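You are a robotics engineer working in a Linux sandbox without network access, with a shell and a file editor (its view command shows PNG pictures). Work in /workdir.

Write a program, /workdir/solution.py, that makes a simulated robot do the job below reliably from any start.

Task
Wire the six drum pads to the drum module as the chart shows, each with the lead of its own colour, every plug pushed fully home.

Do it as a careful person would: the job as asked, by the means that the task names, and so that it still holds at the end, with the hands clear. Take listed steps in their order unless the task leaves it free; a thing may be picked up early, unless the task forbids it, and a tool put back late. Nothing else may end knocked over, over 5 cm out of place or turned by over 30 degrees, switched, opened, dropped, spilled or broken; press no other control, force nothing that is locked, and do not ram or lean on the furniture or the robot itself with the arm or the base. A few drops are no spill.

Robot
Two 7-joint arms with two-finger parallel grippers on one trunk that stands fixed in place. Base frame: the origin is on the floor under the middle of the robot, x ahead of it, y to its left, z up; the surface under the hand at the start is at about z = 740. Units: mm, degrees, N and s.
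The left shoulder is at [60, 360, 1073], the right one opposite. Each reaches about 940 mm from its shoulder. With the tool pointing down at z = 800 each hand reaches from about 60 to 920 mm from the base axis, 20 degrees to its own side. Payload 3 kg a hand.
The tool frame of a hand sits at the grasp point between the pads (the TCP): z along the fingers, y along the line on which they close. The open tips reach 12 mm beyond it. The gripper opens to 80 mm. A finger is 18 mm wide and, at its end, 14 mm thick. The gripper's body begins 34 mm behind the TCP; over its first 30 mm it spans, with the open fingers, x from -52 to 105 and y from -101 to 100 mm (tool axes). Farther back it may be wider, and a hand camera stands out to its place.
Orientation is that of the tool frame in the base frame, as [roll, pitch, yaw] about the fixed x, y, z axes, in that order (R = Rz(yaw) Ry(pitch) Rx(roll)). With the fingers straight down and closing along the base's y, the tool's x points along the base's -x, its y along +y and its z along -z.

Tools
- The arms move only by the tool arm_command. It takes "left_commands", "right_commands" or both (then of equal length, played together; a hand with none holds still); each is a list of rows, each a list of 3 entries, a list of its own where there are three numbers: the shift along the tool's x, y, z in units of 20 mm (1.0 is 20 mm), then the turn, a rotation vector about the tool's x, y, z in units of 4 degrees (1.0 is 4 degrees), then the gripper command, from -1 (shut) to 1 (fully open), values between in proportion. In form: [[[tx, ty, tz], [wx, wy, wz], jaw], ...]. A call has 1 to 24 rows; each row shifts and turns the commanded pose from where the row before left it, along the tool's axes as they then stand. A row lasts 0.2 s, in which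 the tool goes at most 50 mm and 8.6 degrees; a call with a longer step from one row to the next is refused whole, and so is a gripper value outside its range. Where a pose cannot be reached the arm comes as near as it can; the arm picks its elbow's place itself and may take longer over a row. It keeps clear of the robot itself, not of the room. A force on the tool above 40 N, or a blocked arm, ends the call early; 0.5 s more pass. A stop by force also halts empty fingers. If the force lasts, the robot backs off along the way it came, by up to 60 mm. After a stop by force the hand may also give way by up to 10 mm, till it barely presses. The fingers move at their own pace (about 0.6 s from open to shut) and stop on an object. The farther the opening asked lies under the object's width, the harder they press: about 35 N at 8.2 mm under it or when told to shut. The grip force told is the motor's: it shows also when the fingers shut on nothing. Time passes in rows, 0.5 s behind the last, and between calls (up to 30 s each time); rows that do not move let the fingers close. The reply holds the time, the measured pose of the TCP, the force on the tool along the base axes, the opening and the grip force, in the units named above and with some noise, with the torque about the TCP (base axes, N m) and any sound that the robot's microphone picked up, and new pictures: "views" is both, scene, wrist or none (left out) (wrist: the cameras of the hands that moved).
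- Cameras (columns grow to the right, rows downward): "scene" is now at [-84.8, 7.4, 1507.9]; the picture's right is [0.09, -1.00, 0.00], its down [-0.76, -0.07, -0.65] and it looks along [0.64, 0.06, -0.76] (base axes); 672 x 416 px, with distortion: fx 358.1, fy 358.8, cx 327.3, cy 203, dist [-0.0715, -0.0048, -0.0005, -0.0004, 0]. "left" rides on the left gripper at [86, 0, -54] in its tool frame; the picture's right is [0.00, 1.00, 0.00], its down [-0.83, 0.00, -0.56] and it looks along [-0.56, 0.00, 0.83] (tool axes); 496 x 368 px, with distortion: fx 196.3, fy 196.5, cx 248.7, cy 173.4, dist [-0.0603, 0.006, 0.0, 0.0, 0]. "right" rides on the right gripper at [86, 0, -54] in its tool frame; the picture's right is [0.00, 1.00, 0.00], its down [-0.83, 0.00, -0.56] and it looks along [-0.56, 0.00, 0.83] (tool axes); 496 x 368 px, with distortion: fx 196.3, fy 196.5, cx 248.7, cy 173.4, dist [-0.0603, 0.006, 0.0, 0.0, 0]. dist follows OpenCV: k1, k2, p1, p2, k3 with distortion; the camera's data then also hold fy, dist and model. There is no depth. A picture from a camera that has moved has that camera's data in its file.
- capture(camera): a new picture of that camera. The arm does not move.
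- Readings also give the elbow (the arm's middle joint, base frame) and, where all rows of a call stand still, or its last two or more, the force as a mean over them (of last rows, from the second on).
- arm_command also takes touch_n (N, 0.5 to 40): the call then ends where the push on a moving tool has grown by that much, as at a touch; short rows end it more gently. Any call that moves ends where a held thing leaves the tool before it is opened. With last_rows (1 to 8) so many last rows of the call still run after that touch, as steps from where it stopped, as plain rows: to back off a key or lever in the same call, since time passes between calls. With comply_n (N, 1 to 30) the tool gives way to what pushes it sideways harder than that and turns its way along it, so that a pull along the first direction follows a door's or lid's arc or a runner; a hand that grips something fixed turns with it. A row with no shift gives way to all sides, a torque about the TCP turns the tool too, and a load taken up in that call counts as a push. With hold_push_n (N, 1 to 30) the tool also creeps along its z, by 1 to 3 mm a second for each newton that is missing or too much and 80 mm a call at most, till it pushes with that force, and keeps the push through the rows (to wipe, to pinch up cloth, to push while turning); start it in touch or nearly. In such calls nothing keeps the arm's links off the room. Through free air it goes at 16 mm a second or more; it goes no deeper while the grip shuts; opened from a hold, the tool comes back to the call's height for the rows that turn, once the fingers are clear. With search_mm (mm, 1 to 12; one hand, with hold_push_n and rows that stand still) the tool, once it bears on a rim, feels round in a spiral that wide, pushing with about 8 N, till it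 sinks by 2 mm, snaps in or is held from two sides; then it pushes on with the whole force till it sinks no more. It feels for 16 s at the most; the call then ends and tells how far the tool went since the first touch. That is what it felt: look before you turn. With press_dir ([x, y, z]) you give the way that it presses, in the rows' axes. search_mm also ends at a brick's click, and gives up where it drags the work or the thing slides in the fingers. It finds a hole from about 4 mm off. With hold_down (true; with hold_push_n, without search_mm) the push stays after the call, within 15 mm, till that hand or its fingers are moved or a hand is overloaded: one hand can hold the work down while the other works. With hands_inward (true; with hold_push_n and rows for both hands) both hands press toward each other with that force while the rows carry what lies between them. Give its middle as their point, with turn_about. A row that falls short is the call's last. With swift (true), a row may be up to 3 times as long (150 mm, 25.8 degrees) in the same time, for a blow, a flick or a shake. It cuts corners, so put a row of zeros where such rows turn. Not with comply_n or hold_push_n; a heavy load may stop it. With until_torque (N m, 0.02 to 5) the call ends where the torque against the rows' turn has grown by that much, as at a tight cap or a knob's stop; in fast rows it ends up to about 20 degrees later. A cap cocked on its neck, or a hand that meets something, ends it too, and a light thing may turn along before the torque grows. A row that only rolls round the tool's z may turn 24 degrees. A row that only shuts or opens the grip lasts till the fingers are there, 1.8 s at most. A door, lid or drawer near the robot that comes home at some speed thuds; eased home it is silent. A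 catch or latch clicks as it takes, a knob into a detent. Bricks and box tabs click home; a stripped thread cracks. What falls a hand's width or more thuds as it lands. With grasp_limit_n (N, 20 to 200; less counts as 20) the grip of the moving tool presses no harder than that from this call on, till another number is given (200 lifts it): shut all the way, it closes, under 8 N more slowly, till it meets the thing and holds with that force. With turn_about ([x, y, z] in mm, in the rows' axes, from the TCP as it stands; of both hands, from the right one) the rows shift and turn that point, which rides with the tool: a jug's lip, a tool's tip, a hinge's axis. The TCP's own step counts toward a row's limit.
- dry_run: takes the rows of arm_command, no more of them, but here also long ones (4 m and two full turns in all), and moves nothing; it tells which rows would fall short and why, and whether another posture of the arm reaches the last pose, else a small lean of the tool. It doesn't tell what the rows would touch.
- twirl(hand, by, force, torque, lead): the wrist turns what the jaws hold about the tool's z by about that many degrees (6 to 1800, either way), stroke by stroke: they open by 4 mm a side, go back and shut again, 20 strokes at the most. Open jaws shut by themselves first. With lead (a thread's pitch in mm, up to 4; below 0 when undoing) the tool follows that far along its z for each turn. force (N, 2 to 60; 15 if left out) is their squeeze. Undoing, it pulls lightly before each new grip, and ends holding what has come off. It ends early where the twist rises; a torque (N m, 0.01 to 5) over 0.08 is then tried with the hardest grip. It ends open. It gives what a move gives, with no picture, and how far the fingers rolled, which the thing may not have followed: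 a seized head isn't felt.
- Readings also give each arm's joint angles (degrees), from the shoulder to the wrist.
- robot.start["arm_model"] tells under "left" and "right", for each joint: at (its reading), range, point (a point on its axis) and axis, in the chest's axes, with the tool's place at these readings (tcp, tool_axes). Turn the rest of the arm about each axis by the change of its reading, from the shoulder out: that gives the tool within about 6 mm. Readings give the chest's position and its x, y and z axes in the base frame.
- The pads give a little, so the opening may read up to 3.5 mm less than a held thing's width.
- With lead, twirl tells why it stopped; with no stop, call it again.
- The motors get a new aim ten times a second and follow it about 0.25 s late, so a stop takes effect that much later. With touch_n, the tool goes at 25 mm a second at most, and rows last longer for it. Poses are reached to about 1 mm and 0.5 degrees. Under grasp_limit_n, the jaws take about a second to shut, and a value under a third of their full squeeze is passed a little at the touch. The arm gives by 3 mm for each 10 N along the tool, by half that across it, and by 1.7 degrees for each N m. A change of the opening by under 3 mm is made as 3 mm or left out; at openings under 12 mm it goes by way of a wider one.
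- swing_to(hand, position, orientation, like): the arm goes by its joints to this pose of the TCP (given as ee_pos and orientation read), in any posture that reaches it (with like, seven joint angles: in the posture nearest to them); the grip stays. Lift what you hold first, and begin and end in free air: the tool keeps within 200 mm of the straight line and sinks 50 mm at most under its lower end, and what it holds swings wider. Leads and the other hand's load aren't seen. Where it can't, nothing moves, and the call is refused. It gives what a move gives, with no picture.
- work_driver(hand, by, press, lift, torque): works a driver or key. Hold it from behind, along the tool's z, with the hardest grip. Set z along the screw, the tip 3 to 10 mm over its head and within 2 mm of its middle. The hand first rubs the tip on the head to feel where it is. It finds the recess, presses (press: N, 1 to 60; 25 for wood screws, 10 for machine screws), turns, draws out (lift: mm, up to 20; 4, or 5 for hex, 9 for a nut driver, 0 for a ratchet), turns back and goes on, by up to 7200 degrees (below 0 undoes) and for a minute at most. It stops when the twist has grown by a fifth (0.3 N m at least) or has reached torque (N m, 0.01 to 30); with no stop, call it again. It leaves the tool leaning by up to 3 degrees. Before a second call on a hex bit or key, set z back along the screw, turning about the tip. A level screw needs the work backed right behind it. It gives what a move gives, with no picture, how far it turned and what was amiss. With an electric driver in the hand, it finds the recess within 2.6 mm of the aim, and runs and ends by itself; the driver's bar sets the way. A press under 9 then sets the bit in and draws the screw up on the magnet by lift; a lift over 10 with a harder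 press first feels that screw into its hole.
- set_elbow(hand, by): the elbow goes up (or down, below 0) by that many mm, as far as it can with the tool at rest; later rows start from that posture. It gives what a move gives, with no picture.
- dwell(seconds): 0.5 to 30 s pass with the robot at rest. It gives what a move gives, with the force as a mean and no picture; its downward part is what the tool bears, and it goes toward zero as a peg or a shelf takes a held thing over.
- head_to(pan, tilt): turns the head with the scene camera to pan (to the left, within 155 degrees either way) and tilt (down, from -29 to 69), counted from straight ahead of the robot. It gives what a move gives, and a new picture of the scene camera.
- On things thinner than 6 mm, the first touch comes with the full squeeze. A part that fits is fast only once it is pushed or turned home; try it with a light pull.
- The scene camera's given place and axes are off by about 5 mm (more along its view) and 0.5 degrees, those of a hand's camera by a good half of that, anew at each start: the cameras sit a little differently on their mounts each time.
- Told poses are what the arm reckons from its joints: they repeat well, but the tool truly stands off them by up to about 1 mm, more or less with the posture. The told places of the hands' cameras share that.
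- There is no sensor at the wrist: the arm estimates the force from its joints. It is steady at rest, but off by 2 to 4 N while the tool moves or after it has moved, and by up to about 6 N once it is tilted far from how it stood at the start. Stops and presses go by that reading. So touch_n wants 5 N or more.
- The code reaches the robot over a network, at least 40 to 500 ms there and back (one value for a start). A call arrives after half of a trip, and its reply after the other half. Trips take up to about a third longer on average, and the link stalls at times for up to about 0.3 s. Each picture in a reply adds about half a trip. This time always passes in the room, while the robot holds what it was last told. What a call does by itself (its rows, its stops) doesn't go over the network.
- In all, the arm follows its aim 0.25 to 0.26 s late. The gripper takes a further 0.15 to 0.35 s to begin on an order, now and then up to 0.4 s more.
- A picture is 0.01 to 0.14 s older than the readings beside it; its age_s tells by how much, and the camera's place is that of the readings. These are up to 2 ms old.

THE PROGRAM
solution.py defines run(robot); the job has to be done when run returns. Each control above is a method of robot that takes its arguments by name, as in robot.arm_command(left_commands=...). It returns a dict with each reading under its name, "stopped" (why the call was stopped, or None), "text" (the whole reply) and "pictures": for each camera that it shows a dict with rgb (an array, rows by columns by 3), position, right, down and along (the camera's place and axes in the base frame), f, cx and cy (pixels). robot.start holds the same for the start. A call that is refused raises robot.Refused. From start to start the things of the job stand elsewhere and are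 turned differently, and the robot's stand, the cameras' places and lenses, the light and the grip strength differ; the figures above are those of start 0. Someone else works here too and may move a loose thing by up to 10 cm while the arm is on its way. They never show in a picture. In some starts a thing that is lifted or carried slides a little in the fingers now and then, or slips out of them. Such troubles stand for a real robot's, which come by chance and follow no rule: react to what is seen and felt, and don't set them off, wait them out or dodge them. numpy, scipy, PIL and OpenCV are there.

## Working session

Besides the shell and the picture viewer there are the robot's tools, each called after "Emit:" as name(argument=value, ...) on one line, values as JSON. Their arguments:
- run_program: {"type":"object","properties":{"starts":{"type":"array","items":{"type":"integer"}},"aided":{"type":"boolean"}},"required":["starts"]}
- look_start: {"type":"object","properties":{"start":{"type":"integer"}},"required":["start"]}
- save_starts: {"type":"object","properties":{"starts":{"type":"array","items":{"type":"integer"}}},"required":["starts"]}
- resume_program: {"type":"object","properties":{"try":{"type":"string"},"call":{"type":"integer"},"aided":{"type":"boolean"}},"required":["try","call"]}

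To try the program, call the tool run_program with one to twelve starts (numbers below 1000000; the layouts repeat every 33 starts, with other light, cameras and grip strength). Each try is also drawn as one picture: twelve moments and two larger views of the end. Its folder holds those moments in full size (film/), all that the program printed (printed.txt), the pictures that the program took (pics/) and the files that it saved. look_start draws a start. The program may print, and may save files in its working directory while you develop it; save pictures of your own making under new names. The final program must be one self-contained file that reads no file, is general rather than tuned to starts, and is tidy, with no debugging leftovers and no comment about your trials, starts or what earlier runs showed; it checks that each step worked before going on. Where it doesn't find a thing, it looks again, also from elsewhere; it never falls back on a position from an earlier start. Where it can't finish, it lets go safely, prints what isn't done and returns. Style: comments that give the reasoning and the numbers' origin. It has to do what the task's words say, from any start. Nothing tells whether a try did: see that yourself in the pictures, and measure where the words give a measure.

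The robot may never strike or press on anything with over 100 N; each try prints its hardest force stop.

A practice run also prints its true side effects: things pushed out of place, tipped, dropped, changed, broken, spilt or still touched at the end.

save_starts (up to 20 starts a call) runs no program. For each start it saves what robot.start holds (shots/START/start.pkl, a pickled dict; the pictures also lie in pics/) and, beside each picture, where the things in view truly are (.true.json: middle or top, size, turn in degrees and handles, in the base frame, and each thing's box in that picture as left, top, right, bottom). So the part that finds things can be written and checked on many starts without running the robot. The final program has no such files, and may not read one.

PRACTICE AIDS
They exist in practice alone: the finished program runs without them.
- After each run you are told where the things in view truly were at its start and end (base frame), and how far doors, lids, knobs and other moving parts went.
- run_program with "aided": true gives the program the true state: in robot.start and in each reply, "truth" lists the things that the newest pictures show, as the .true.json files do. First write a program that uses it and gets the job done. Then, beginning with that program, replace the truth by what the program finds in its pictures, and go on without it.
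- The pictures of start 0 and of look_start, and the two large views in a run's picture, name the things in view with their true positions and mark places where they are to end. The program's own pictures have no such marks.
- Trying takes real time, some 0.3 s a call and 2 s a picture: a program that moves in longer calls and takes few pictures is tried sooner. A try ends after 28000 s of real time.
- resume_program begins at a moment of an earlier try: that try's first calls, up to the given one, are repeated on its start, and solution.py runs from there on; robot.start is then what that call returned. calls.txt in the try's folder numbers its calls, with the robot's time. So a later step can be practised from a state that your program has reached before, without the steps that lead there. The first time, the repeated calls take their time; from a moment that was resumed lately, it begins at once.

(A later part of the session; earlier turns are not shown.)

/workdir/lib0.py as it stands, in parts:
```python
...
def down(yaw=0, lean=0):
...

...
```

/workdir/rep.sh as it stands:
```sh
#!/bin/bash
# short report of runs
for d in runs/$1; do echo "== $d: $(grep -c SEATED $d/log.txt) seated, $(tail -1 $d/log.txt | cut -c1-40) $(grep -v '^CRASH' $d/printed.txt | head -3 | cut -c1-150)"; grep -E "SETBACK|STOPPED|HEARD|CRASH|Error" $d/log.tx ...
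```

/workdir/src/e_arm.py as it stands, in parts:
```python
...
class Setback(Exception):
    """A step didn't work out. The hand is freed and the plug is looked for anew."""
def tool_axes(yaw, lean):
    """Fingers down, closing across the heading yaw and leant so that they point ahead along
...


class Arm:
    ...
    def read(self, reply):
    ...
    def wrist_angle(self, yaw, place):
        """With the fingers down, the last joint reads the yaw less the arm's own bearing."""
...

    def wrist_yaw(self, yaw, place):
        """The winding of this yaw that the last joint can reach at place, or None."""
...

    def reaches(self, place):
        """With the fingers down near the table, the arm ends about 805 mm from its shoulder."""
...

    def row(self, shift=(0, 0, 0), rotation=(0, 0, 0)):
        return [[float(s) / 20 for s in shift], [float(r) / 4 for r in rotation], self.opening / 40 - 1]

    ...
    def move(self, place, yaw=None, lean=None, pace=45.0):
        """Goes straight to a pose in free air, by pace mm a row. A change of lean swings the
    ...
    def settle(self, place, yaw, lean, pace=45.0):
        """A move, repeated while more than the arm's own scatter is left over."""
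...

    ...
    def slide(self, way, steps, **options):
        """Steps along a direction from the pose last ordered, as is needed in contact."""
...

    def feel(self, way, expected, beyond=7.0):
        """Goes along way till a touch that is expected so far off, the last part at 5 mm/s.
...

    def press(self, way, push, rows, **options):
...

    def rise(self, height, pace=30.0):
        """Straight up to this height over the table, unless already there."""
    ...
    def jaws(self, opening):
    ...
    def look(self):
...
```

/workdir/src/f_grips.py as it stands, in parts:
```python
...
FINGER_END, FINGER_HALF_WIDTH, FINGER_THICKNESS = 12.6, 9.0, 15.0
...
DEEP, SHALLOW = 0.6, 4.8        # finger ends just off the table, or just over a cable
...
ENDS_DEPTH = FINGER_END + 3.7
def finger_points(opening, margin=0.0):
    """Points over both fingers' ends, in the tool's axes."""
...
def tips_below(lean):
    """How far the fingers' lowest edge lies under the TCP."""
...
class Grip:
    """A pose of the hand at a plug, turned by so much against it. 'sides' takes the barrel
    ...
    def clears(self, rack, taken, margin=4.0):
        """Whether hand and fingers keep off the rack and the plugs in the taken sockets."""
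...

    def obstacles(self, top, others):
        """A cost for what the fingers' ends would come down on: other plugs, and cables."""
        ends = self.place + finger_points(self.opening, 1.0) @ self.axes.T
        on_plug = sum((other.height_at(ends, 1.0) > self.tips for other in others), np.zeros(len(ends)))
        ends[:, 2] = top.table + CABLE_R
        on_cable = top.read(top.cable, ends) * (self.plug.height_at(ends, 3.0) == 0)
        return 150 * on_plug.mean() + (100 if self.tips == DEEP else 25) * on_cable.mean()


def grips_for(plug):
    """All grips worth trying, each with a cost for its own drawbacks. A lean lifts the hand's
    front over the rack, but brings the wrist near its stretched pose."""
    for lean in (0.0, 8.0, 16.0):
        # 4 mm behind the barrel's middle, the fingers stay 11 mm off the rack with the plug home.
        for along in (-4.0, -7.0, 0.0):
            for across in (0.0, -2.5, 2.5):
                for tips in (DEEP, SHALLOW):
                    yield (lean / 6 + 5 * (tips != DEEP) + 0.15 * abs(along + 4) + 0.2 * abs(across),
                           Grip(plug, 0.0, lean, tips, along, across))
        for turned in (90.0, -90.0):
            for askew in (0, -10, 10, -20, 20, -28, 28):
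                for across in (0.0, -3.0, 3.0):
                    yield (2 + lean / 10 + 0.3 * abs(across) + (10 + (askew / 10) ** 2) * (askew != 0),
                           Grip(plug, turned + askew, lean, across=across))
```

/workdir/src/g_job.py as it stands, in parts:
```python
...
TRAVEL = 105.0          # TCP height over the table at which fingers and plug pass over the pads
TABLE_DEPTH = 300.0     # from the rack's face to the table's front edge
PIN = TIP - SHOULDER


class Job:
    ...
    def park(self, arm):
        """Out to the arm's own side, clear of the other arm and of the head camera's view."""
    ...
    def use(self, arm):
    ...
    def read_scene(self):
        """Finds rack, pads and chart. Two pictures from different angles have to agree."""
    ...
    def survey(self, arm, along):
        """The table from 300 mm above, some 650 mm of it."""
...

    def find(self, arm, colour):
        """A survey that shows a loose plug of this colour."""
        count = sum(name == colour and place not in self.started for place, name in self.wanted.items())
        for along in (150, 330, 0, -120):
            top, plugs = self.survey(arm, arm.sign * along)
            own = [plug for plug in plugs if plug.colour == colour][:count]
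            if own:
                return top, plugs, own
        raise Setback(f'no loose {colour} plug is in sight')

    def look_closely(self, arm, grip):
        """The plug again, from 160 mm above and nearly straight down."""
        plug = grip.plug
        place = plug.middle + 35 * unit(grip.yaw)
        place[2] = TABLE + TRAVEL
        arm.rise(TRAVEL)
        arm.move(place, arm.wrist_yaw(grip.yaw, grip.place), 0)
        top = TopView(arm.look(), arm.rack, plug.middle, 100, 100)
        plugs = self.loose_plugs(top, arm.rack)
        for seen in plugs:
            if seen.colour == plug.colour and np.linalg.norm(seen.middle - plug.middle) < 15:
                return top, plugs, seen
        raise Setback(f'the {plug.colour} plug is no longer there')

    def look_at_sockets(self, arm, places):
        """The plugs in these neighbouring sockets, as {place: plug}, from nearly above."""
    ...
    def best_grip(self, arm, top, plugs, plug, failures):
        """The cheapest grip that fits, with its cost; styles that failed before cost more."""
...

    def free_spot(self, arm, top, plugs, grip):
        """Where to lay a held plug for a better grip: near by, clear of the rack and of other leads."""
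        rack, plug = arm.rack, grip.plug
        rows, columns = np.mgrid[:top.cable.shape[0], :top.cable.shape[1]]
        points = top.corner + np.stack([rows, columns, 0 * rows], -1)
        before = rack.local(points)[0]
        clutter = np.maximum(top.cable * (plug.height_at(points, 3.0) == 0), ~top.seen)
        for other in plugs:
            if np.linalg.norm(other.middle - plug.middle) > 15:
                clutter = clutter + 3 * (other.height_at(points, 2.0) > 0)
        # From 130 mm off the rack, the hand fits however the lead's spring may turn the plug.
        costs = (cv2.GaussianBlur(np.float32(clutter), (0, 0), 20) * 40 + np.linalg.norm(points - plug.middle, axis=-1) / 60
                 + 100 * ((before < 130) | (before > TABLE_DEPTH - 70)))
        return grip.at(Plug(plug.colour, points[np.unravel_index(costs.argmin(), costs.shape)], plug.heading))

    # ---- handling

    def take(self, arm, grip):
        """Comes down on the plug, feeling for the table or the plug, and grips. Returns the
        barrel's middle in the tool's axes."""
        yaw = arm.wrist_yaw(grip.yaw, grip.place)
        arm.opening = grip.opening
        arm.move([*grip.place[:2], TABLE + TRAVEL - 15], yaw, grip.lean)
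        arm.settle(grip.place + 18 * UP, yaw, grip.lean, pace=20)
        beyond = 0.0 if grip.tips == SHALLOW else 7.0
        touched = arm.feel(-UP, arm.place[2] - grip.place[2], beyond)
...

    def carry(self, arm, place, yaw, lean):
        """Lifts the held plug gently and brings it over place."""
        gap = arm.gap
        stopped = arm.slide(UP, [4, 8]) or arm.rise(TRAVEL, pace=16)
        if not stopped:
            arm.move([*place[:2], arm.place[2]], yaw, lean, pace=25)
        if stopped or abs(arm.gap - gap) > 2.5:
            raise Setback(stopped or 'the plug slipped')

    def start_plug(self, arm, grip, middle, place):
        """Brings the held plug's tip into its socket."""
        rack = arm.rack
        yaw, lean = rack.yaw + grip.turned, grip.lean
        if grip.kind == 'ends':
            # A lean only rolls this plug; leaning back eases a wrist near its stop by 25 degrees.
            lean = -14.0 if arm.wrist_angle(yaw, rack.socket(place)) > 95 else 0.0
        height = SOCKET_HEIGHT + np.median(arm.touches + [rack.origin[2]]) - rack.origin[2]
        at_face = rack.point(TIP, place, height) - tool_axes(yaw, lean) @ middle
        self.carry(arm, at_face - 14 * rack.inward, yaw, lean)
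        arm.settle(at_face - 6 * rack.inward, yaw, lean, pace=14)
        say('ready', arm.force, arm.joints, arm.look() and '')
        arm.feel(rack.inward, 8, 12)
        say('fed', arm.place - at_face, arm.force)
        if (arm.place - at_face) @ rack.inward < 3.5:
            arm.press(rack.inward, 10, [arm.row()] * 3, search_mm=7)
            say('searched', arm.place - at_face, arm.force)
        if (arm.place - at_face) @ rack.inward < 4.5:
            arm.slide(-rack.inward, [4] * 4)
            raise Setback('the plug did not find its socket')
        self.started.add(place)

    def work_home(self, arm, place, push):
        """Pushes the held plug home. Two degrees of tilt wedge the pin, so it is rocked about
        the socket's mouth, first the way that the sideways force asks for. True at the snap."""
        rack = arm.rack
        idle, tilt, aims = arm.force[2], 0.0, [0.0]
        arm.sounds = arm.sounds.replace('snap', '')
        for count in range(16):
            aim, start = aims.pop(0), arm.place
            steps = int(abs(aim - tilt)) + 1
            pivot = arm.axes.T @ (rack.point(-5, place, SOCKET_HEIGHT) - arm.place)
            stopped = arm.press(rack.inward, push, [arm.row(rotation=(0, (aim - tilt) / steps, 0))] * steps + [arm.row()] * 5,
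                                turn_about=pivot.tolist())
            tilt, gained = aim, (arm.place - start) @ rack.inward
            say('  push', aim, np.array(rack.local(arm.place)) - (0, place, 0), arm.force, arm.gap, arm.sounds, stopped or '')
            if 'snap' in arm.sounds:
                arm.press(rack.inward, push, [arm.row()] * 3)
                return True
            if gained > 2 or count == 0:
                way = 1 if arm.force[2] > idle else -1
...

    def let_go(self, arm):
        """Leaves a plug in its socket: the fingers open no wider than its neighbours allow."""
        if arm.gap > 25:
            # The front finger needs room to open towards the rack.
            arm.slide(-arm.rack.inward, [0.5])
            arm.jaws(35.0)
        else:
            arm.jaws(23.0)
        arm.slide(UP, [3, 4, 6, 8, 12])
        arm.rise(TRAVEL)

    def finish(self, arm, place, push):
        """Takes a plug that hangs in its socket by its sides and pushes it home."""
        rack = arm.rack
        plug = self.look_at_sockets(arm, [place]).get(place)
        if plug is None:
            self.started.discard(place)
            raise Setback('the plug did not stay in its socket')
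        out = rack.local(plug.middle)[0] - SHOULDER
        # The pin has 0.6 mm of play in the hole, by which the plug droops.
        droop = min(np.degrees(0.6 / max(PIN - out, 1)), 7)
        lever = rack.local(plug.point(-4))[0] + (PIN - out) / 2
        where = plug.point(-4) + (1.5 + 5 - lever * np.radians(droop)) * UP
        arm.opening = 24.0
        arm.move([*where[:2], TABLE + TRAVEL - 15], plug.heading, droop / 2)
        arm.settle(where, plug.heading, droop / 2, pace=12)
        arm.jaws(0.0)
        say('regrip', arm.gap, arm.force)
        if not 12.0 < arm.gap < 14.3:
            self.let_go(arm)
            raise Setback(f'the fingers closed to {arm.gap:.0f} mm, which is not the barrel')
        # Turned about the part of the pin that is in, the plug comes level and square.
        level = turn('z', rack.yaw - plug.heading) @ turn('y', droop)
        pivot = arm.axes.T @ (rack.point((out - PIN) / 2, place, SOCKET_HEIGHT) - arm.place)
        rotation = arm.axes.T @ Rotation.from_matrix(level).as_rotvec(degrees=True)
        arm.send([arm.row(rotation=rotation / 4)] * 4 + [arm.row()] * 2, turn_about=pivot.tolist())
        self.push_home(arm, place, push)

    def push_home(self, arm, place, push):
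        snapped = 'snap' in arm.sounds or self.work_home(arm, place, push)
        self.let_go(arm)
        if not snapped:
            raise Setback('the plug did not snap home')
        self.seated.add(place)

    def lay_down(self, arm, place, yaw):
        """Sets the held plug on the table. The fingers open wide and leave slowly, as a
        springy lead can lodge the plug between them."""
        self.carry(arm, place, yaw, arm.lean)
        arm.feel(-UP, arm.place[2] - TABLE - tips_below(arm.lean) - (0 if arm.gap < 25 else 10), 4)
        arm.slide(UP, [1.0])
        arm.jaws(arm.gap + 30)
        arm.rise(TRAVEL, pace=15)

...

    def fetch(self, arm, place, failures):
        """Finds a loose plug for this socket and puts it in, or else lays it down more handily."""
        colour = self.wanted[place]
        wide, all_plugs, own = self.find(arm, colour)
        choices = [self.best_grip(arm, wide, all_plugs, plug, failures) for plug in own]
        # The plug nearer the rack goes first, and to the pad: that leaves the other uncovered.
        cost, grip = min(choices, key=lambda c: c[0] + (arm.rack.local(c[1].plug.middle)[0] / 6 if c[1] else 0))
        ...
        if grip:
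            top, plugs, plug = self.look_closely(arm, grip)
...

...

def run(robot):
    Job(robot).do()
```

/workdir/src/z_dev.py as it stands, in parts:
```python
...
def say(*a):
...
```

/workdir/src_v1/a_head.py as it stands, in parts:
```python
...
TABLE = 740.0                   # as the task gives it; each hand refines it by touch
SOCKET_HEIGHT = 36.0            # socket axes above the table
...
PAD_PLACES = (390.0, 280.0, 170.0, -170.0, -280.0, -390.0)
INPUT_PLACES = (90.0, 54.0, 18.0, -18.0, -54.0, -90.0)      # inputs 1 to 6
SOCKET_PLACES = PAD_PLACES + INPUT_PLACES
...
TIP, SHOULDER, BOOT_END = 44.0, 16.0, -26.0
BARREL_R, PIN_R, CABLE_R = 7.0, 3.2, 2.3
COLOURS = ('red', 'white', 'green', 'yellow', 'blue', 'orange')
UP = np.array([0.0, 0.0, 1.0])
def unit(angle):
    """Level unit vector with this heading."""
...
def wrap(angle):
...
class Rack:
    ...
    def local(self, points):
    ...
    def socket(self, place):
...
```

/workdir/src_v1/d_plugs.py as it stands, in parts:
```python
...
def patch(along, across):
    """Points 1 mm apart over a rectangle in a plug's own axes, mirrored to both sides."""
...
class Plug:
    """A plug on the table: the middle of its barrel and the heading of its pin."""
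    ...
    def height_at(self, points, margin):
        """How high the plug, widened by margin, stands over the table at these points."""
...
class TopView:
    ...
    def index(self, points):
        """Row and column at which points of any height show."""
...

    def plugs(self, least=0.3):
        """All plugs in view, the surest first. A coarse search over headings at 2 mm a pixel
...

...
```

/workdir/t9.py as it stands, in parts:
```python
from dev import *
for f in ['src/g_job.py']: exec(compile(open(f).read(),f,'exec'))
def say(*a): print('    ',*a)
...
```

View /workdir/v/a.png

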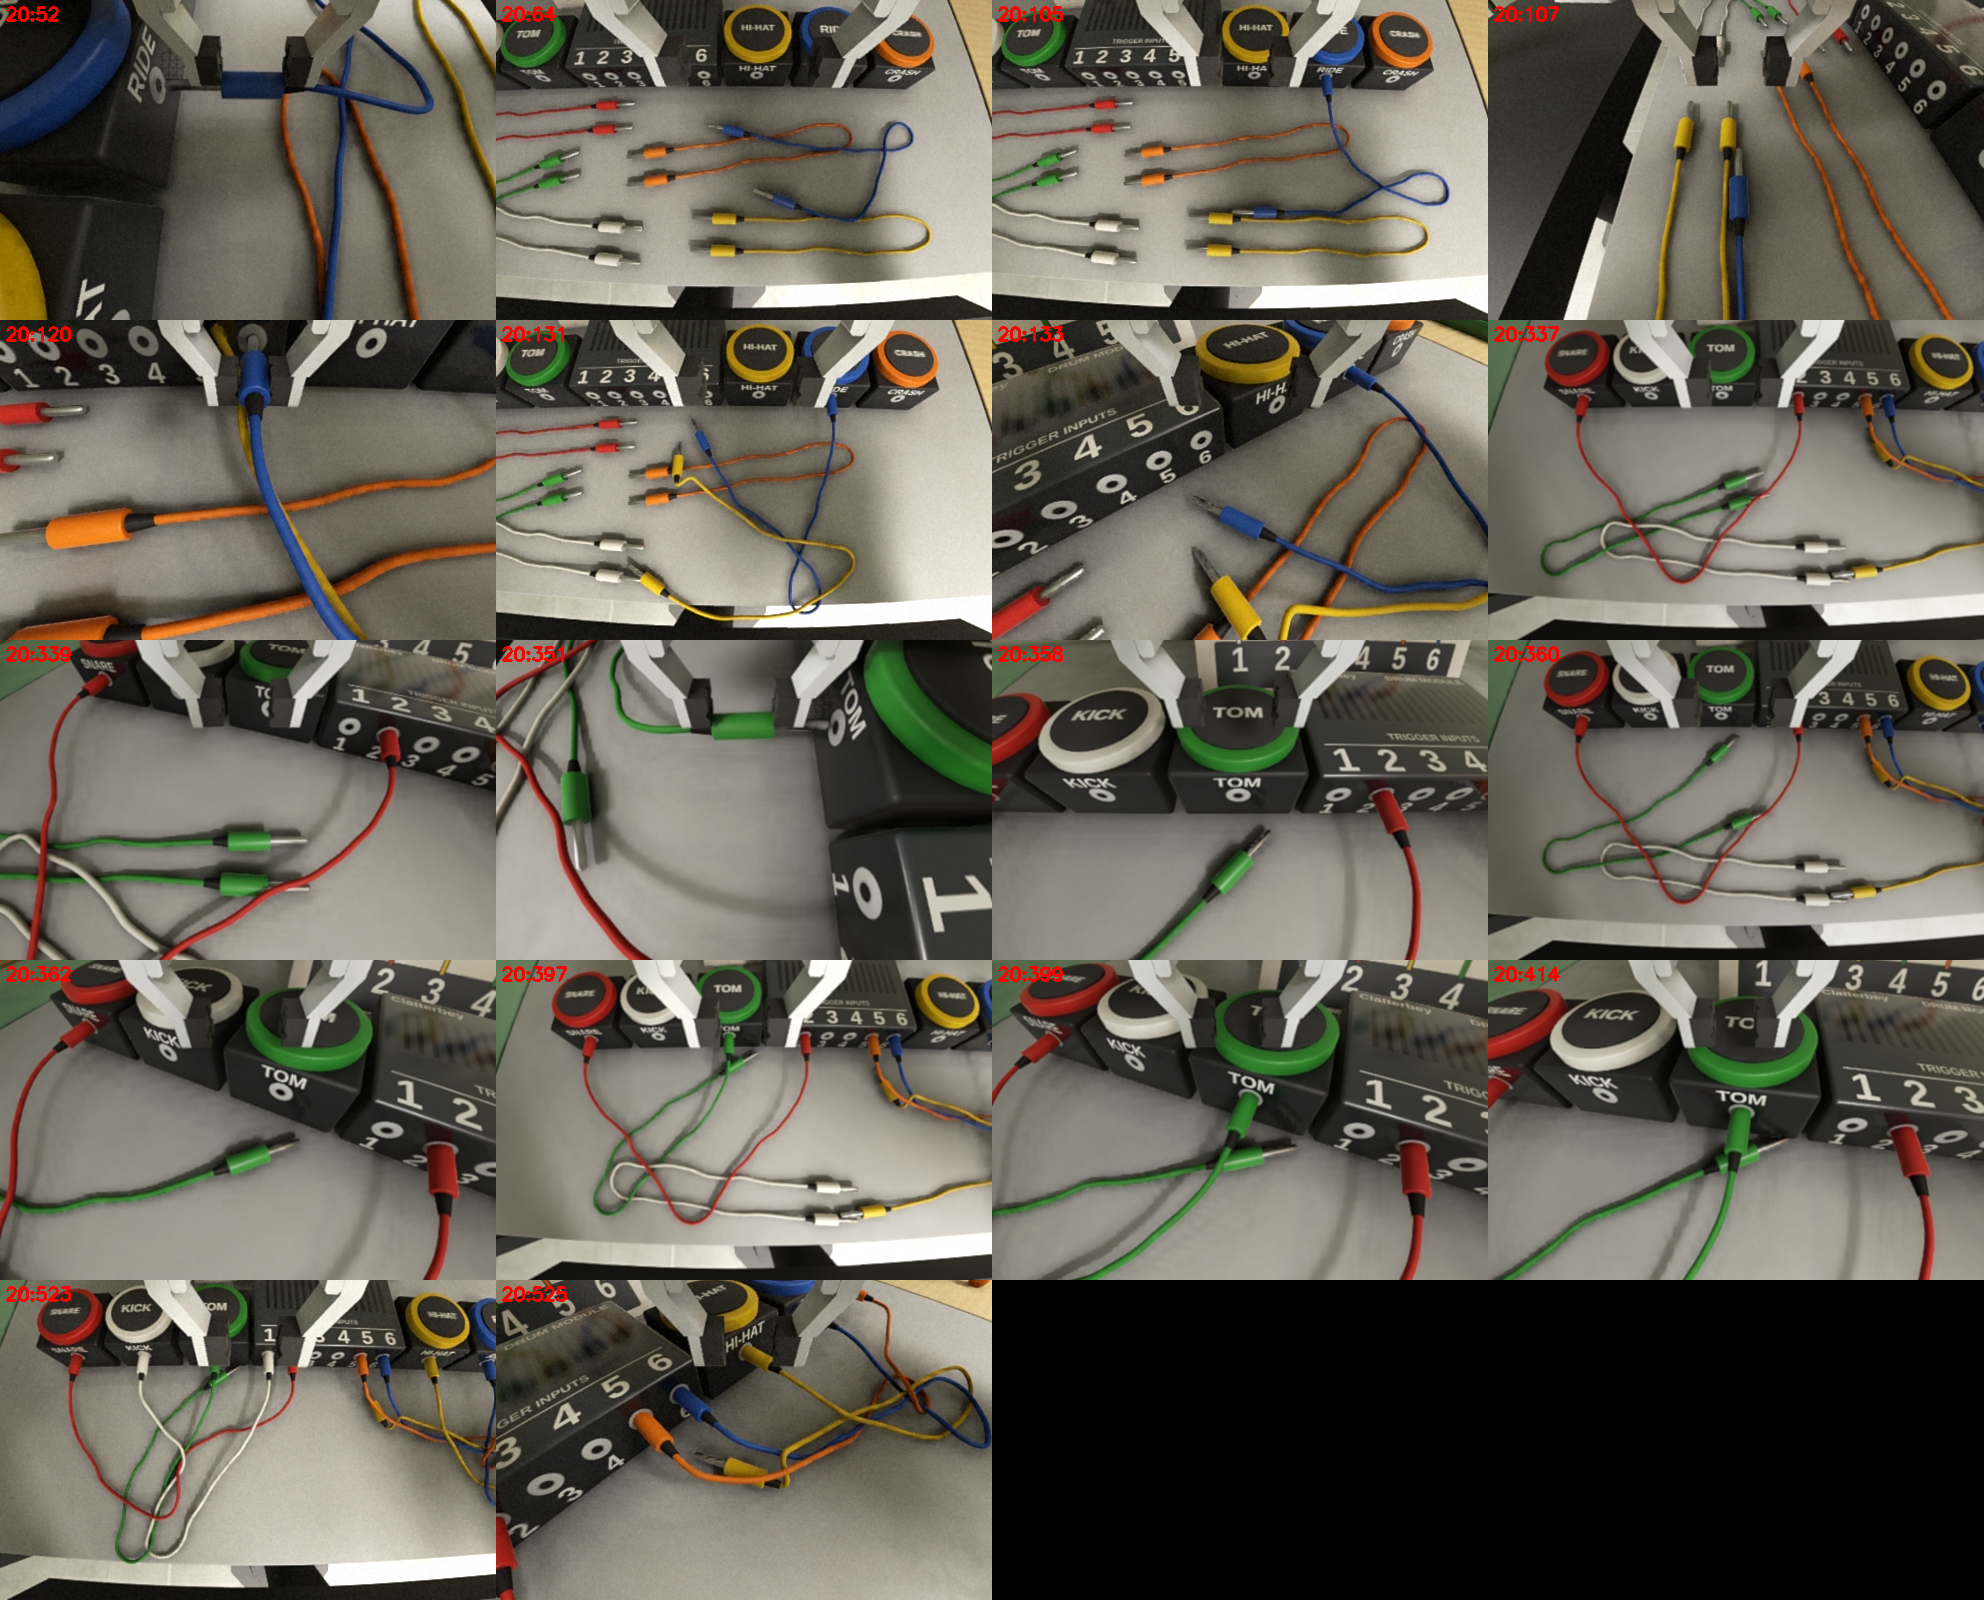

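```bash
cd /workdir && python - <<'EOF'
import pickle,json,numpy as np
R=pickle.load(open('racks.pkl','rb'))
print(type(R), list(R.items())[:2] if hasattr(R,'items') else R[:2])
for s in range(33):
    T=[]
    for c in ('scene','left','right'):
        T+=json.load(open(f'shots/{s}/pics/000_{c}.true.json'))['things']
    P={(t['name'][:1],*t['centre'][:2]) for t in T if 'plug' in t['name']}
    r=np.round(R[s][:2]) if s in R else None
    print(s,r,' '.join('%s%d,%d'%(n,r[0]-x,y-r[1]) for n,x,y in sorted(P)) if r is not None else '')
EOF
sed -n 1,30p src/b_scene.py
```

```text
<class 'dict'> [(0, (np.float64(628.0), np.float64(96.0), np.float64(0.0))), (1, (np.float64(680.0), np.float64(94.0), np.float64(0.0)))]
0 [628.  96.] b83,-154 b42,-163 g177,154 g139,136 r91,18 r49,17 w254,40 w212,40 y270,-139 y224,-132
1 [680.  94.] b84,-105 b41,-100 g168,14 g124,25 r95,120 r53,120 w263,102 w224,87 y277,-141 y247,-168
2 [598. -26.] b102,-42 b61,-52 g195,126 g154,131 r116,78 r75,75 w292,132 w250,135 y300,-64 y258,-67
3 [676. -20.] b102,-108 b60,-113 g210,30 g169,32 r96,50 r54,51 w255,209 w213,209 y253,-89 y210,-93
4 [616.  42.] b80,-96 b41,-113 g185,55 g144,57 r70,87 r28,88 w235,155 w193,156 y268,-19 y228,-32
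5 [672. 136.] b63,-176 b30,-173 g209,27 g167,24 r68,39 r26,40 w276,127 w234,127 y253,-69 y212,-63
6 [686.  90.] b107,-153 b65,-151 g199,104 g159,94 r89,126 r48,117 w285,88 w244,84 y285,-58 y243,-62
7 [556. -13.] b68,-40 b26,-32 g152,28 g110,26 r78,67 r36,67 w249,74 w208,67 y244,-101 y203,-91
8 [632. -13.] b84,-50 b42,-49 g177,143 g135,142 r89,116 r48,107 w269,82 w228,79 y267,-46 y225,-48
9 [722.  39.] b77,-81 b35,-83 g185,44 g141,32 r72,119 r29,118 w253,183 w218,166 y256,-113 y214,-110
10 [726.  24.] b68,-137 b30,-152 g169,60 g129,71 r86,34 r44,36 w260,136 w236,133 y261,-23 y219,-23
11 [626.  40.] b90,-120 b48,-113 g173,150 g132,153 r75,73 r34,67 w260,138 w219,129 y242,28 y200,33
12 [686.  92.] b86,-90 b37,-95 g187,30 g146,27 r92,41 r51,45 w267,180 w228,161 y288,-31 y248,-44
13 [574. -18.] b86,-70 b44,-65 g173,83 g134,87 r83,103 r42,97 w268,118 w222,106 y253,-153 y212,-147
14 [720.  33.] b80,-109 b38,-107 g172,151 g131,158 r82,57 r41,66 w250,39 w209,46 y263,-67 y220,-70
15 [688.  84.] b114,-86 b69,-83 g132,46 g91,40 r99,160 r57,155 w269,88 w227,93 y272,-89 y230,-88
16 [728.  40.] b96,-122 b54,-121 g168,66 g127,63 r86,55 r44,55 w249,190 w208,189 y268,-35 y226,-34
17 [718. -20.] b83,-113 b41,-106 g159,154 g118,146 r69,62 r27,59 w272,43 w231,44 y253,-82 y214,-82
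18 [736. -14.] b102,-69 b62,-54 g185,61 g143,66 r98,43 r57,38 w275,113 w234,122 y266,-119 y236,-98
19 [640. -10.] b93,-155 b51,-153 g209,110 g169,120 r92,71 r51,66 w291,128 w258,127 y253,2 y209,-2
20 [528.  42.] b84,-121 b36,-133 g166,127 g134,134 r85,53 r43,56 w274,21 w231,21 y259,-120 y217,-121
21 [676.  -6.] b93,-92 b50,-94 g173,39 g131,38 r91,30 r50,21 w254,28 w212,33 y271,-89 y229,-96
22 [640. -12.] b109,-95 b67,-91 g162,26 g121,30 r91,165 r49,165 w271,64 w229,70 y292,-146 y251,-160
23 [668. -12.] b79,-86 b39,-73 g183,51 g132,47 r85,33 r43,34 w253,40 w213,29 y248,-131 y206,-137
24 [736. -14.] b111,-133 b69,-135 g188,70 g153,73 r99,78 r59,94 w271,135 w237,118 y280,-86 y238,-84
25 [672.  -0.] b95,-136 b53,-142 g130,14 g88,9 r84,111 r44,107 w252,56 w211,49 y274,-80 y231,-95
26 [722. -55.] b90,-146 b48,-143 g188,89 g147,85 r91,43 r51,30 w269,121 w227,122 y277,-111 y229,-101
27 [716.  83.] b68,-137 b25,-136 g201,43 g161,54 r84,89 r43,86 w241,161 w200,170 y257,-67 y215,-64
28 [678. -68.] b91,-60 b52,-61 g227,36 g186,28 r107,72 r65,74 w259,160 w220,173 y268,-88 y227,-82
29 [736. -16.] b94,-122 b52,-117 g207,154 g179,147 r87,59 r46,69 w285,69 w243,71 y272,-68 y230,-74
30 [730. -16.] b90,-128 b36,-107 g195,31 g157,51 r99,101 r58,99 w269,121 w223,129 y279,-68 y237,-65
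31 [678. -64.] b106,9 b63,9 g183,154 g144,139 r97,136 r57,156 w268,79 w227,88 y264,-153 y222,-156
32 [630. -17.] b87,-139 b46,-148 g104,29 g64,39 r91,158 r49,153 w267,89 w228,75 y276,-94 y232,-87


# ---------------------------------------------------------------- pads and chart

# Hues of the leads once the grey table is taken as white, and how far each may stray.
HUES = {'red': (2, 12), 'orange': (26, 11), 'yellow': (49, 12), 'green': (120, 35), 'blue': (222, 30)}


def ramp(value, low, high):
    return np.clip((value - low) / (high - low), 0.0, 1.0)


def tints(balanced):
    """How much each pixel of a white-balanced picture has each lead's colour, 0 to 1."""
    hue, saturation, value = cv2.split(cv2.cvtColor(np.float32(balanced), cv2.COLOR_RGB2HSV))
    strong = ramp(saturation, 0.15, 0.42) * ramp(value, 0.25, 0.45)
    return {name: np.float32(strong * ramp(np.abs(wrap(hue - middle)), 1.25 * width, 0.75 * width))
            for name, (middle, width) in HUES.items()}


def name_colours(samples):
    """Gives each of six white-balanced colours a different lead's name, or None if they
    don't sort clearly. White is the one without a hue."""
    samples = np.float32(samples)[None]
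    hue, saturation, _ = cv2.cvtColor(samples, cv2.COLOR_RGB2HSV)[0].T
    saturation = saturation / max(saturation.max(), 0.1)
    misfit = np.array([2 * saturation if name == 'white' else
                       np.minimum(np.abs(wrap(hue - HUES[name][0])) / (2 * HUES[name][1]), 2)
                       + 2 * ramp(saturation, 0.3, 0.1) for name in COLOURS]).T
    rows, columns = linear_sum_assignment(misfit)
```

```bash
cd /workdir && python - <<'EOF'
import re
def sub(path, old, new, count=1):
    s=open(path).read(); assert old in s, (path, old[:50]); open(path,'w').write(s.replace(old,new,count))
def between(path, a, b, new):
    s=open(path).read(); i=s.index(a); j=s.index(b,i); open(path,'w').write(s[:i]+new+s[j:])
open('ed.py','w').write('''def sub(path, old, new, count=1):
    s=open(path).read(); assert old in s, (path, old[:50]); open(path,'w').write(s.replace(old,new,count))
def between(path, a, b, new):
    s=open(path).read(); i=s.index(a); j=s.index(b,i) if b else len(s); open(path,'w').write(s[:i]+new+s[j:])
D,E,F,G='src/d_plugs.py','src/e_arm.py','src/f_grips.py','src/g_job.py'
''')
D,E,F,G='src/d_plugs.py','src/e_arm.py','src/f_grips.py','src/g_job.py'
sub(D,"    def plugs(self, least=0.3):",'''    def follow(self, colour, point, heading, length):
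        """Points 8 mm apart along a cable, with its heading there. Looking 20 mm ahead bridges
        the cables that cross it."""
        ahead = np.arange(4, 21, 4)[:, None]
        for _ in range(int(length / 8)):
            looks = {bend: self.read(self.tint[colour], point + ahead * unit(heading + bend)).mean() - abs(bend) / 300
                     for bend in range(-40, 41, 8)}
            bend = max(looks, key=looks.get)
            if looks[bend] < 0.1:
                return
            heading += bend
            point = point + 8 * unit(heading)
            yield point, heading

    def plugs(self, least=0.3):''')
between(F,"    def obstacles(self","def grips_for",'''    def obstacles(self, top, others):
        """A cost for what the fingers' ends would come down on, plugs or cables, and for a
        cable along the barrel, which the pads would take with it."""
        ends = self.place + finger_points(self.opening, 1.0) @ self.axes.T
        on_plug = sum((other.height_at(ends, 1.0) > self.tips for other in others), np.zeros(len(ends)))
        ends[:, 2] = top.table + CABLE_R
        on_cable = top.read(top.cable, ends) * (self.plug.height_at(ends, 3.0) == 0)
        cost = 150 * on_plug.mean() + (100 if self.tips == DEEP else 25) * on_cable.mean()
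        if self.kind == 'sides':
            flanks = patch((self.along - 10, self.along + 10), (9.5, 11.5))
            cost += 30 * top.read(top.cable, self.plug.point(*flanks.T) - 3 * UP).mean()
        return cost


''')
sub(F,"for lean in (0.0, 8.0, 16.0):","for lean in (0.0, 8.0, 16.0, 23.0):")
sub(F,"(0, -10, 10, -20, 20, -28, 28)","(0, -8, 8, -16, 16)")
sub(F,"yield (2 + lean / 10 + 0.3 * abs(across) + (10 + (askew / 10) ** 2) * (askew != 0),","yield (2 + (lean / 12) ** 2 + 0.3 * abs(across) + (10 + (askew / 8) ** 2) * (askew != 0),")
between(G,"    def free_spot(","    # ---- handling",'''    def free_spot(self, arm, top, plugs, plug):
        """Where to lay a plug for a better grip: near by, clear of the rack and of other leads."""
        rows, columns = np.mgrid[:top.cable.shape[0], :top.cable.shape[1]]
        points = top.corner + np.stack([rows, columns, 0 * rows], -1)
        before = arm.rack.local(points)[0]
        clutter = np.maximum(top.cable * (plug.height_at(points, 3.0) == 0), ~top.seen)
        for other in plugs:
            if np.linalg.norm(other.middle - plug.middle) > 15:
                clutter = clutter + 3 * (other.height_at(points, 2.0) > 0)
        # From 130 mm off the rack, the hand fits however the lead's spring may turn the plug.
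        costs = (cv2.GaussianBlur(np.float32(clutter), (0, 0), 20) * 40 + np.linalg.norm(points - plug.middle, axis=-1) / 60
                 + 100 * ((before < 130) | (before > TABLE_DEPTH - 80)))
        return points[np.unravel_index(costs.argmin(), costs.shape)]

    def cable_grip(self, arm, top, plugs, colour, point, heading):
        """A grip on the cable that runs off from this point, as near to it as there is room."""
        best = (np.inf, None)
        for count, (point, heading) in enumerate(top.follow(colour, point, heading, 220)):
            for askew in (0, 180, -35, 35, 145, -145):
                grip = Grip(Plug(colour, point, heading + askew), 0.0, 0.0, DEEP)
                if (arm.wrist_yaw(grip.yaw, grip.place) is not None and arm.reaches(grip.place)
                        and arm.rack.local(point)[0] < TABLE_DEPTH - 25 and grip.clears(arm.rack, self.started)):
                    cost = grip.obstacles(top, plugs) + abs(count - 4) / 3 + abs(wrap(grip.yaw)) / 90
                    best = min(best, (cost, grip), key=lambda choice: choice[0])
        return best[1]

''')
between(G,"    def take(self","    def carry(",'''    def close_on(self, arm, grip):
        """Comes down, feeling for the table or the plug, and shuts the fingers. Returns by how
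        much the touch came early, or None if there was none."""
        yaw = arm.wrist_yaw(grip.yaw, grip.place)
        arm.opening = grip.opening
        arm.move([*grip.place[:2], TABLE + TRAVEL - 15], yaw, grip.lean)
        arm.settle(grip.place + 18 * UP, yaw, grip.lean, pace=20)
        touched = arm.feel(-UP, arm.place[2] - grip.place[2], 0.0 if grip.tips == SHALLOW else 7.0)
        early = arm.place[2] - grip.place[2]
        say('touch', touched, 'early %.1f' % early, arm.force)
        # A finger may stand on a cable, or the plug may lie on one; anything higher is in the way.
        if early > 2 * CABLE_R + 1.5 or grip.kind == 'sides' and early + grip.tips > 6:
            raise Setback('the fingers came down on something')
        if touched:
            arm.slide(UP, [DEEP if grip.kind == 'sides' else 0.2])
        if grip.across and grip.kind == 'sides':
            arm.slide(grip.plug.point(0) - grip.plug.point(0, grip.across), [1.0])
        arm.jaws(0.0 if grip.kind == 'sides' else 20.0)
        say('gap', arm.gap)
        return early if touched else None

    def take(self, arm, grip):
        """Grips the plug. Returns the barrel's middle in the tool's axes."""
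        early = self.close_on(arm, grip)
        # The pads give by about a millimetre.
        low, high = (12.0, 14.3) if grip.kind == 'sides' else (29.0, 32.5 if grip.plugs_in else 36.0)
        if not low < arm.gap < high:
            raise Setback(f'the fingers closed to {arm.gap:.0f} mm, which is not the barrel')
        if early is not None and grip.tips == DEEP and abs(early + DEEP) < 2.2:
            arm.touches.append(arm.rack.origin[2] + early + DEEP)
        middle = arm.axes.T @ (np.array([*grip.plug.middle[:2], arm.table() + BARREL_R]) - arm.place)
        if early is not None and grip.kind == 'ends':
            # Whatever the plug lies on, it is where the finger ends felt it.
            middle += arm.axes[2] * (ENDS_DEPTH - middle[2]) / arm.axes[2, 2]
        middle[1] = 0.0
        return middle

''')
sub(E,"    def row(self,",'''    def table(self):
        """The table's height as this arm reckons it: by touch, and by the rings to begin with."""
        return float(np.median(self.touches[-5:] + [self.rack.origin[2]]))

    def row(self,''')
between(G,"    def start_plug(","    def let_go(",'''    def start_plug(self, arm, grip, middle, place):
        """Brings the held plug's tip into its socket. Returns how much higher than reckoned
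        the hand had to be for that."""
        rack = arm.rack
        yaw, lean = rack.yaw + grip.turned, grip.lean
        if grip.kind == 'ends':
            # A lean only rolls this plug; leaning back eases a wrist near its stop by 25 degrees.
            lean = -14.0 if arm.wrist_angle(yaw, rack.socket(place)) > 95 else 0.0
        at_face = rack.point(TIP, place, SOCKET_HEIGHT + arm.table() - rack.origin[2]) - tool_axes(yaw, lean) @ middle
        self.carry(arm, at_face - 14 * rack.inward, yaw, lean)
        # Under 12 N the round tip finds the hole from 3 mm off. If the plug has shifted in the
        # fingers, it is mostly by tipping, so the further tries go up and down first.
        for aside, up in ((0, 0), (0, 4), (0, -4), (4, 0), (-4, 0), (0, 8), (0, -8), (0, 12)):
            arm.settle(at_face - 6 * rack.inward + aside * rack.left + up * UP, yaw, lean, pace=14)
            if aside == up == 0: say('ready', arm.force, arm.joints, arm.look() and '')
            gap = arm.gap
            arm.slide(rack.inward, [1.5] * 14, touch_n=12)
            say('fed', arm.place - at_face, arm.force)
            if arm.gap < gap - 2.5:
                self.started.add(place)
                raise Setback('the plug slipped at the socket')
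            depth = (arm.place - at_face) @ rack.inward
            if depth > 5:
                self.started.add(place)
                return up
            arm.slide(-rack.inward, [(depth + 6) / 3] * 3)
        arm.slide(-rack.inward, [4] * 3)
        raise Setback('the plug did not find its socket')

    def work_home(self, arm, place, push, aim):
        """Pushes the held plug home. Two degrees of tilt wedge the pin, so it is rocked about
        the socket's mouth, from the tilt aim outwards. True at the snap."""
        rack = arm.rack
        idle, tilt, aims, first = arm.force[2], 0.0, [aim], aim
        arm.sounds = arm.sounds.replace('snap', '')
        for count in range(16):
            aim, start = aims.pop(0), arm.place
            steps = int(abs(aim - tilt)) + 1
            pivot = arm.axes.T @ (rack.point(-5, place, SOCKET_HEIGHT) - arm.place)
            stopped = arm.press(rack.inward, push, [arm.row(rotation=(0, (aim - tilt) / steps, 0))] * steps + [arm.row()] * 6,
                                turn_about=pivot.tolist())
            tilt, gained = aim, (arm.place - start) @ rack.inward
            say('  push', aim, np.array(rack.local(arm.place)) - (0, place, 0), arm.force, arm.gap, arm.sounds, stopped or '')
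            if 'snap' in arm.sounds:
                arm.press(rack.inward, push, [arm.row()] * 3)
                return True
            if gained > 2 or count == 0:
                # A wedged pin pushes the hand towards where it would go in straight.
                way = 1 if arm.force[2] > idle else -1
                aims = [tilt + way * step for step in (2, -2, 4, -4, 6, -6) if abs(tilt + way * step - first) < 9]
            if stopped or not aims or rack.local(arm.place)[0] < FINGER_HALF_WIDTH + 3:
                break
        return False

''')
sub(G,"self.push_home(arm, place, push)\n","self.push_home(arm, place, push, 0.0)\n")
sub(G,'''    def push_home(self, arm, place, push):
        snapped = 'snap' in arm.sounds or self.work_home(arm, place, push)''','''    def push_home(self, arm, place, push, tilt):
        snapped = 'snap' in arm.sounds or self.work_home(arm, place, push, tilt)''')
between(G,"    def fetch(","def run(",'''    def drag_out(self, arm, top, plugs, colour, point, heading):
        """Draws a plug that can't be taken into the open by its cable, which runs off from point.
        The pull ends at 8 N, far less than would draw the lead's other plug."""
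        grip = self.cable_grip(arm, top, plugs, colour, point, heading)
        if grip is None:
            raise Setback(f'the {colour} lead lies out of reach')
        before, along, _ = arm.rack.local(grip.place)
        way = grip.plug.middle - point
        way = way / np.linalg.norm(way) * 110
        goal = arm.rack.point(np.clip(before - way @ arm.rack.inward + 60 * (before < 150), 130, TABLE_DEPTH - 60),
                              np.clip(along + way @ arm.rack.left, -480, 480), 45)
        say('DRAG', np.round([before, along]), round(grip.yaw), 'to', np.round(arm.rack.local(goal)))
        self.close_on(arm, grip)
        if not CABLE_R < arm.gap < 4 * CABLE_R:
            raise Setback(f'the fingers closed to {arm.gap:.0f} mm, which is not the cable')
        arm.rise(45, pace=10)
        way = goal - arm.place
        arm.slide(way, [1 / 24] * 24, touch_n=8)
        self.lay_down(arm, None)

    def fetch(self, arm, place, failures):
        """Finds a loose plug for this socket and puts it in, or else lays it more handily."""
        colour, rack = self.wanted[place], arm.rack
        wide, all_plugs, own = self.find(arm, colour)
        if not own:
            # If it hangs off the table, its cable shows at the front edge.
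            edge = rack.point(TABLE_DEPTH - 15, np.arange(-500, 501, 2), BARREL_R)
            tint = wide.read(wide.tint[colour], edge)
            crossings = edge[(tint > 0.4) & (tint == ndimage.maximum_filter(tint, 9))]
            if not len(crossings):
                raise Setback(f'no loose {colour} plug is in sight')
            failures.append('edge')
            return self.drag_out(arm, wide, all_plugs, colour, crossings[failures.count('edge') % len(crossings)], rack.yaw)
        # A plug put in here would bury those that lie under the socket.
        under = [plug for plug in all_plugs if rack.local(plug.middle)[0] < 85 and abs(rack.local(plug.middle)[1] - place) < 40]
        own = [plug for plug in own if plug in under] or own
        for plug in under:
            if plug not in own and self.empty_sockets(plug.colour) and plug.colour not in failures:
                failures.append(plug.colour)
                say('FIRST', plug.colour)
                return self.seat(self.empty_sockets(plug.colour)[0], failures=[colour])

        def urgency(plug):
            """Nearest to the rack first, which leaves the other uncovered, unless that one is about to fall."""
            before = rack.local(plug.middle)[0]
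            return min(self.best_grip(arm, wide, all_plugs, plug, failures)[0], 20) + before / 6 - 20 * (before > TABLE_DEPTH - 25)

        plug = min(own, key=urgency)
        cost, grip = self.best_grip(arm, wide, all_plugs, plug, failures)
        say(colour, place, [(np.round(arm.rack.local(p.middle)[:2]), round(p.heading), round(p.score, 2)) for p in own], '%.1f' % cost)
        if grip:
            top, plugs, plug = self.look_closely(arm, grip)
            cost, grip = self.best_grip(arm, top, plugs, plug, failures)
        if cost > 18 + 6 * failures.count('drag'):
            failures[:] = [failure for failure in failures if not isinstance(failure, tuple)] + ['drag']
            return self.drag_out(arm, wide, all_plugs, colour, plug.point(BOOT_END), plug.heading + 180)
        say('close', np.round(arm.rack.local(plug.middle)[:2], 1), round(plug.heading), round(plug.score, 2), grip.kind, 'turned', grip.turned, 'lean', grip.lean, 'tips %.1f' % grip.tips, grip.along, grip.across, 'cost %.1f' % cost)
        failures.append(grip.style)
        middle = self.take(arm, grip)
        if not grip.plugs_in:
            self.lay_down(arm, self.free_spot(arm, wide, all_plugs, plug))
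            failures.pop()
            return
        higher = self.start_plug(arm, grip, middle, place)
        if grip.kind == 'sides':
            # A hand that had to go higher holds the plug tip down.
            self.push_home(arm, place, PUSH, -np.degrees(higher / (TIP - grip.along)))
        else:
            self.let_go(arm)

    def empty_sockets(self, colour):
        return [place for place in SOCKET_PLACES if self.wanted[place] == colour and place not in self.started]

    def seat(self, place, failures=()):
        """Gets a plug of the right colour into the socket at place."""
        colour, failures = self.wanted[place], list(failures)
        pad = next(p for p in PAD_PLACES if self.wanted[p] == colour)
        arm, other = self.arms[pad < 0], self.arms[pad > 0]
        if not arm.reaches(self.rack.point(SHOULDER, place, 0)):
            arm = other
        for attempt in range(8):
            if place in self.seated:
                return
            arm.sounds = arm.sounds.replace('snap', '')
            try:
                self.use(arm)
                if place in self.started:
                    self.finish(arm, place, PUSH + 4 * ('push' in failures))
                else:
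                    self.fetch(arm, place, failures)
            except Setback as setback:
                say(f'SETBACK {colour} {place}: {setback}')
                if place in self.started:
                    failures.append('push')
                self.free_hand(arm)

    def check(self):
        """Looks at every socket. What isn't home there is struck off, to be done again."""
        for arm, places in zip((self.arms[0], self.arms[0], self.arms[1]), (PAD_PLACES[:3], INPUT_PLACES, PAD_PLACES[3:])):
            self.use(arm)
            plugs = self.look_at_sockets(arm, places)
            for place in places:
                if place not in plugs or arm.rack.local(plugs[place].middle)[0] > SHOULDER + 3:
                    say('CHECK FAILED', place)
                    self.seated.discard(place)

    def do(self):
        self.read_scene()
        nearest = {}
        for arm in self.arms[::-1]:
            self.use(arm)
            for plug in self.survey(arm, arm.sign * 130)[1]:
                nearest[plug.colour] = min(nearest.get(plug.colour, np.inf), arm.rack.local(plug.middle)[0])
        for _ in range(3):
            # Leads close to the rack go first: plugs in the sockets would later hang over them.
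            for colour in sorted(COLOURS, key=lambda name: nearest.get(name, np.inf)):
                for place in SOCKET_PLACES:
                    if self.wanted[place] == colour:
                        self.seat(place)
            self.check()
            if len(self.seated) == len(SOCKET_PLACES):
                break
        for arm in self.arms:
            self.park(arm)
        say('DONE', len(self.seated))


''')
sub(G,"        self.seated.add(place)\n","        self.seated.add(place)\n        say('SEATED', self.wanted[place], place)\n")
sub(G,"PIN = TIP - SHOULDER\n","PIN = TIP - SHOULDER\nPUSH = 20.0             # a plug snaps home at about 15 N and slides in the fingers at about 26 N\n")
between(G,"    def find(self","    def look_closely",'''    def find(self, arm, colour):
        """A survey, the plugs in it and those of this colour, of which there may be none."""
        for along in (150, 330, -120, 0, 200):
            top, plugs = self.survey(arm, arm.sign * along)
            own = [plug for plug in plugs if plug.colour == colour][:len(self.empty_sockets(colour))]
            if own:
                break
        return top, plugs, own

''')
between(G,"    def lay_down(","    def drag_out(",'''    def lay_down(self, arm, place):
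        """Sets what is held on the table, at place or right here. The fingers open wide and
        leave slowly, as a springy lead can lodge the plug between them."""
        if place is not None:
            self.carry(arm, place, arm.yaw, arm.lean)
        arm.feel(-UP, arm.place[2] - TABLE - tips_below(arm.lean) - (0 if arm.gap < 25 else 10), 4)
        arm.slide(UP, [1.0])
        arm.jaws(arm.gap + 30)
        arm.rise(TRAVEL, pace=15)

    def free_hand(self, arm):
        """After a setback: lays down what is held, opens, and goes up."""
        try:
            if arm.opening + 2.5 < arm.gap and arm.place[2] > TABLE + 32:
                before, along, _ = arm.rack.local(arm.place)
                self.lay_down(arm, arm.rack.point(np.clip(before, 130, TABLE_DEPTH - 80), along, 0))
        except Setback:
            pass
        if arm.opening + 2.5 < arm.gap:
            arm.jaws(arm.gap + 10)
        arm.rise(TRAVEL, pace=15)

''')
EOF
sed -i 's/"SETBACK|STOPPED|HEARD|CRASH|Error"/"SETBACK|STOPPED|HEARD|CRASH|Error|DRAG|FIRST|CHECK"/' rep.sh; ./build.sh; grep -h socket runs/017_start*/log.txt | grep -v SETB | awk '{print $6,$8,$12}' | awk '$1<5' | tr '\n' ';' | cut -c1-1200
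```

```text
1153 solution.py
1.7 -0.8 0.70;-0.2 -0.4 0.98;1.1 -0.6 0.63;-0.0 1.8 0.94;1.1 1.7 0.74;0.9 0.6 0.77;1.0 -0.6 0.84;1.1 0.4 0.81;1.3 -1.8 0.73;1.8 -1.4 0.69;0.9 0.4 0.87;1.5 1.4 0.69;-0.0 0.0 0.00;1.2 -0.8 0.69;1.0 -0.4 1.03;0.9 0.4 0.62;-0.0 2.2 0.98;1.3 1.6 0.76;1.1 0.4 0.80;1.1 -0.2 0.82;1.1 -0.4 0.77;1.2 -0.4 0.69;1.4 -1.6 0.68;1.0 0.4 0.75;1.2 0.8 0.69;1.3 -0.8 0.69;0.8 -0.4 1.03;1.9 0.6 0.53;0.2 1.2 0.81;1.1 0.7 0.83;0.8 -0.0 0.66;-0.0 0.0 0.00;1.9 -0.4 0.79;1.7 0.2 0.70;1.4 -1.0 0.65;1.1 0.4 0.88;1.1 0.2 0.66;0.9 -0.6 0.69;0.0 -0.4 0.97;1.1 0.0 0.66;-0.8 2.3 0.97;1.0 1.0 0.74;1.0 0.4 0.78;1.0 -0.4 0.79;0.9 -0.6 0.75;1.0 0.1 0.70;1.7 -1.0 0.69;1.1 0.2 0.89;1.7 1.2 0.67;
```

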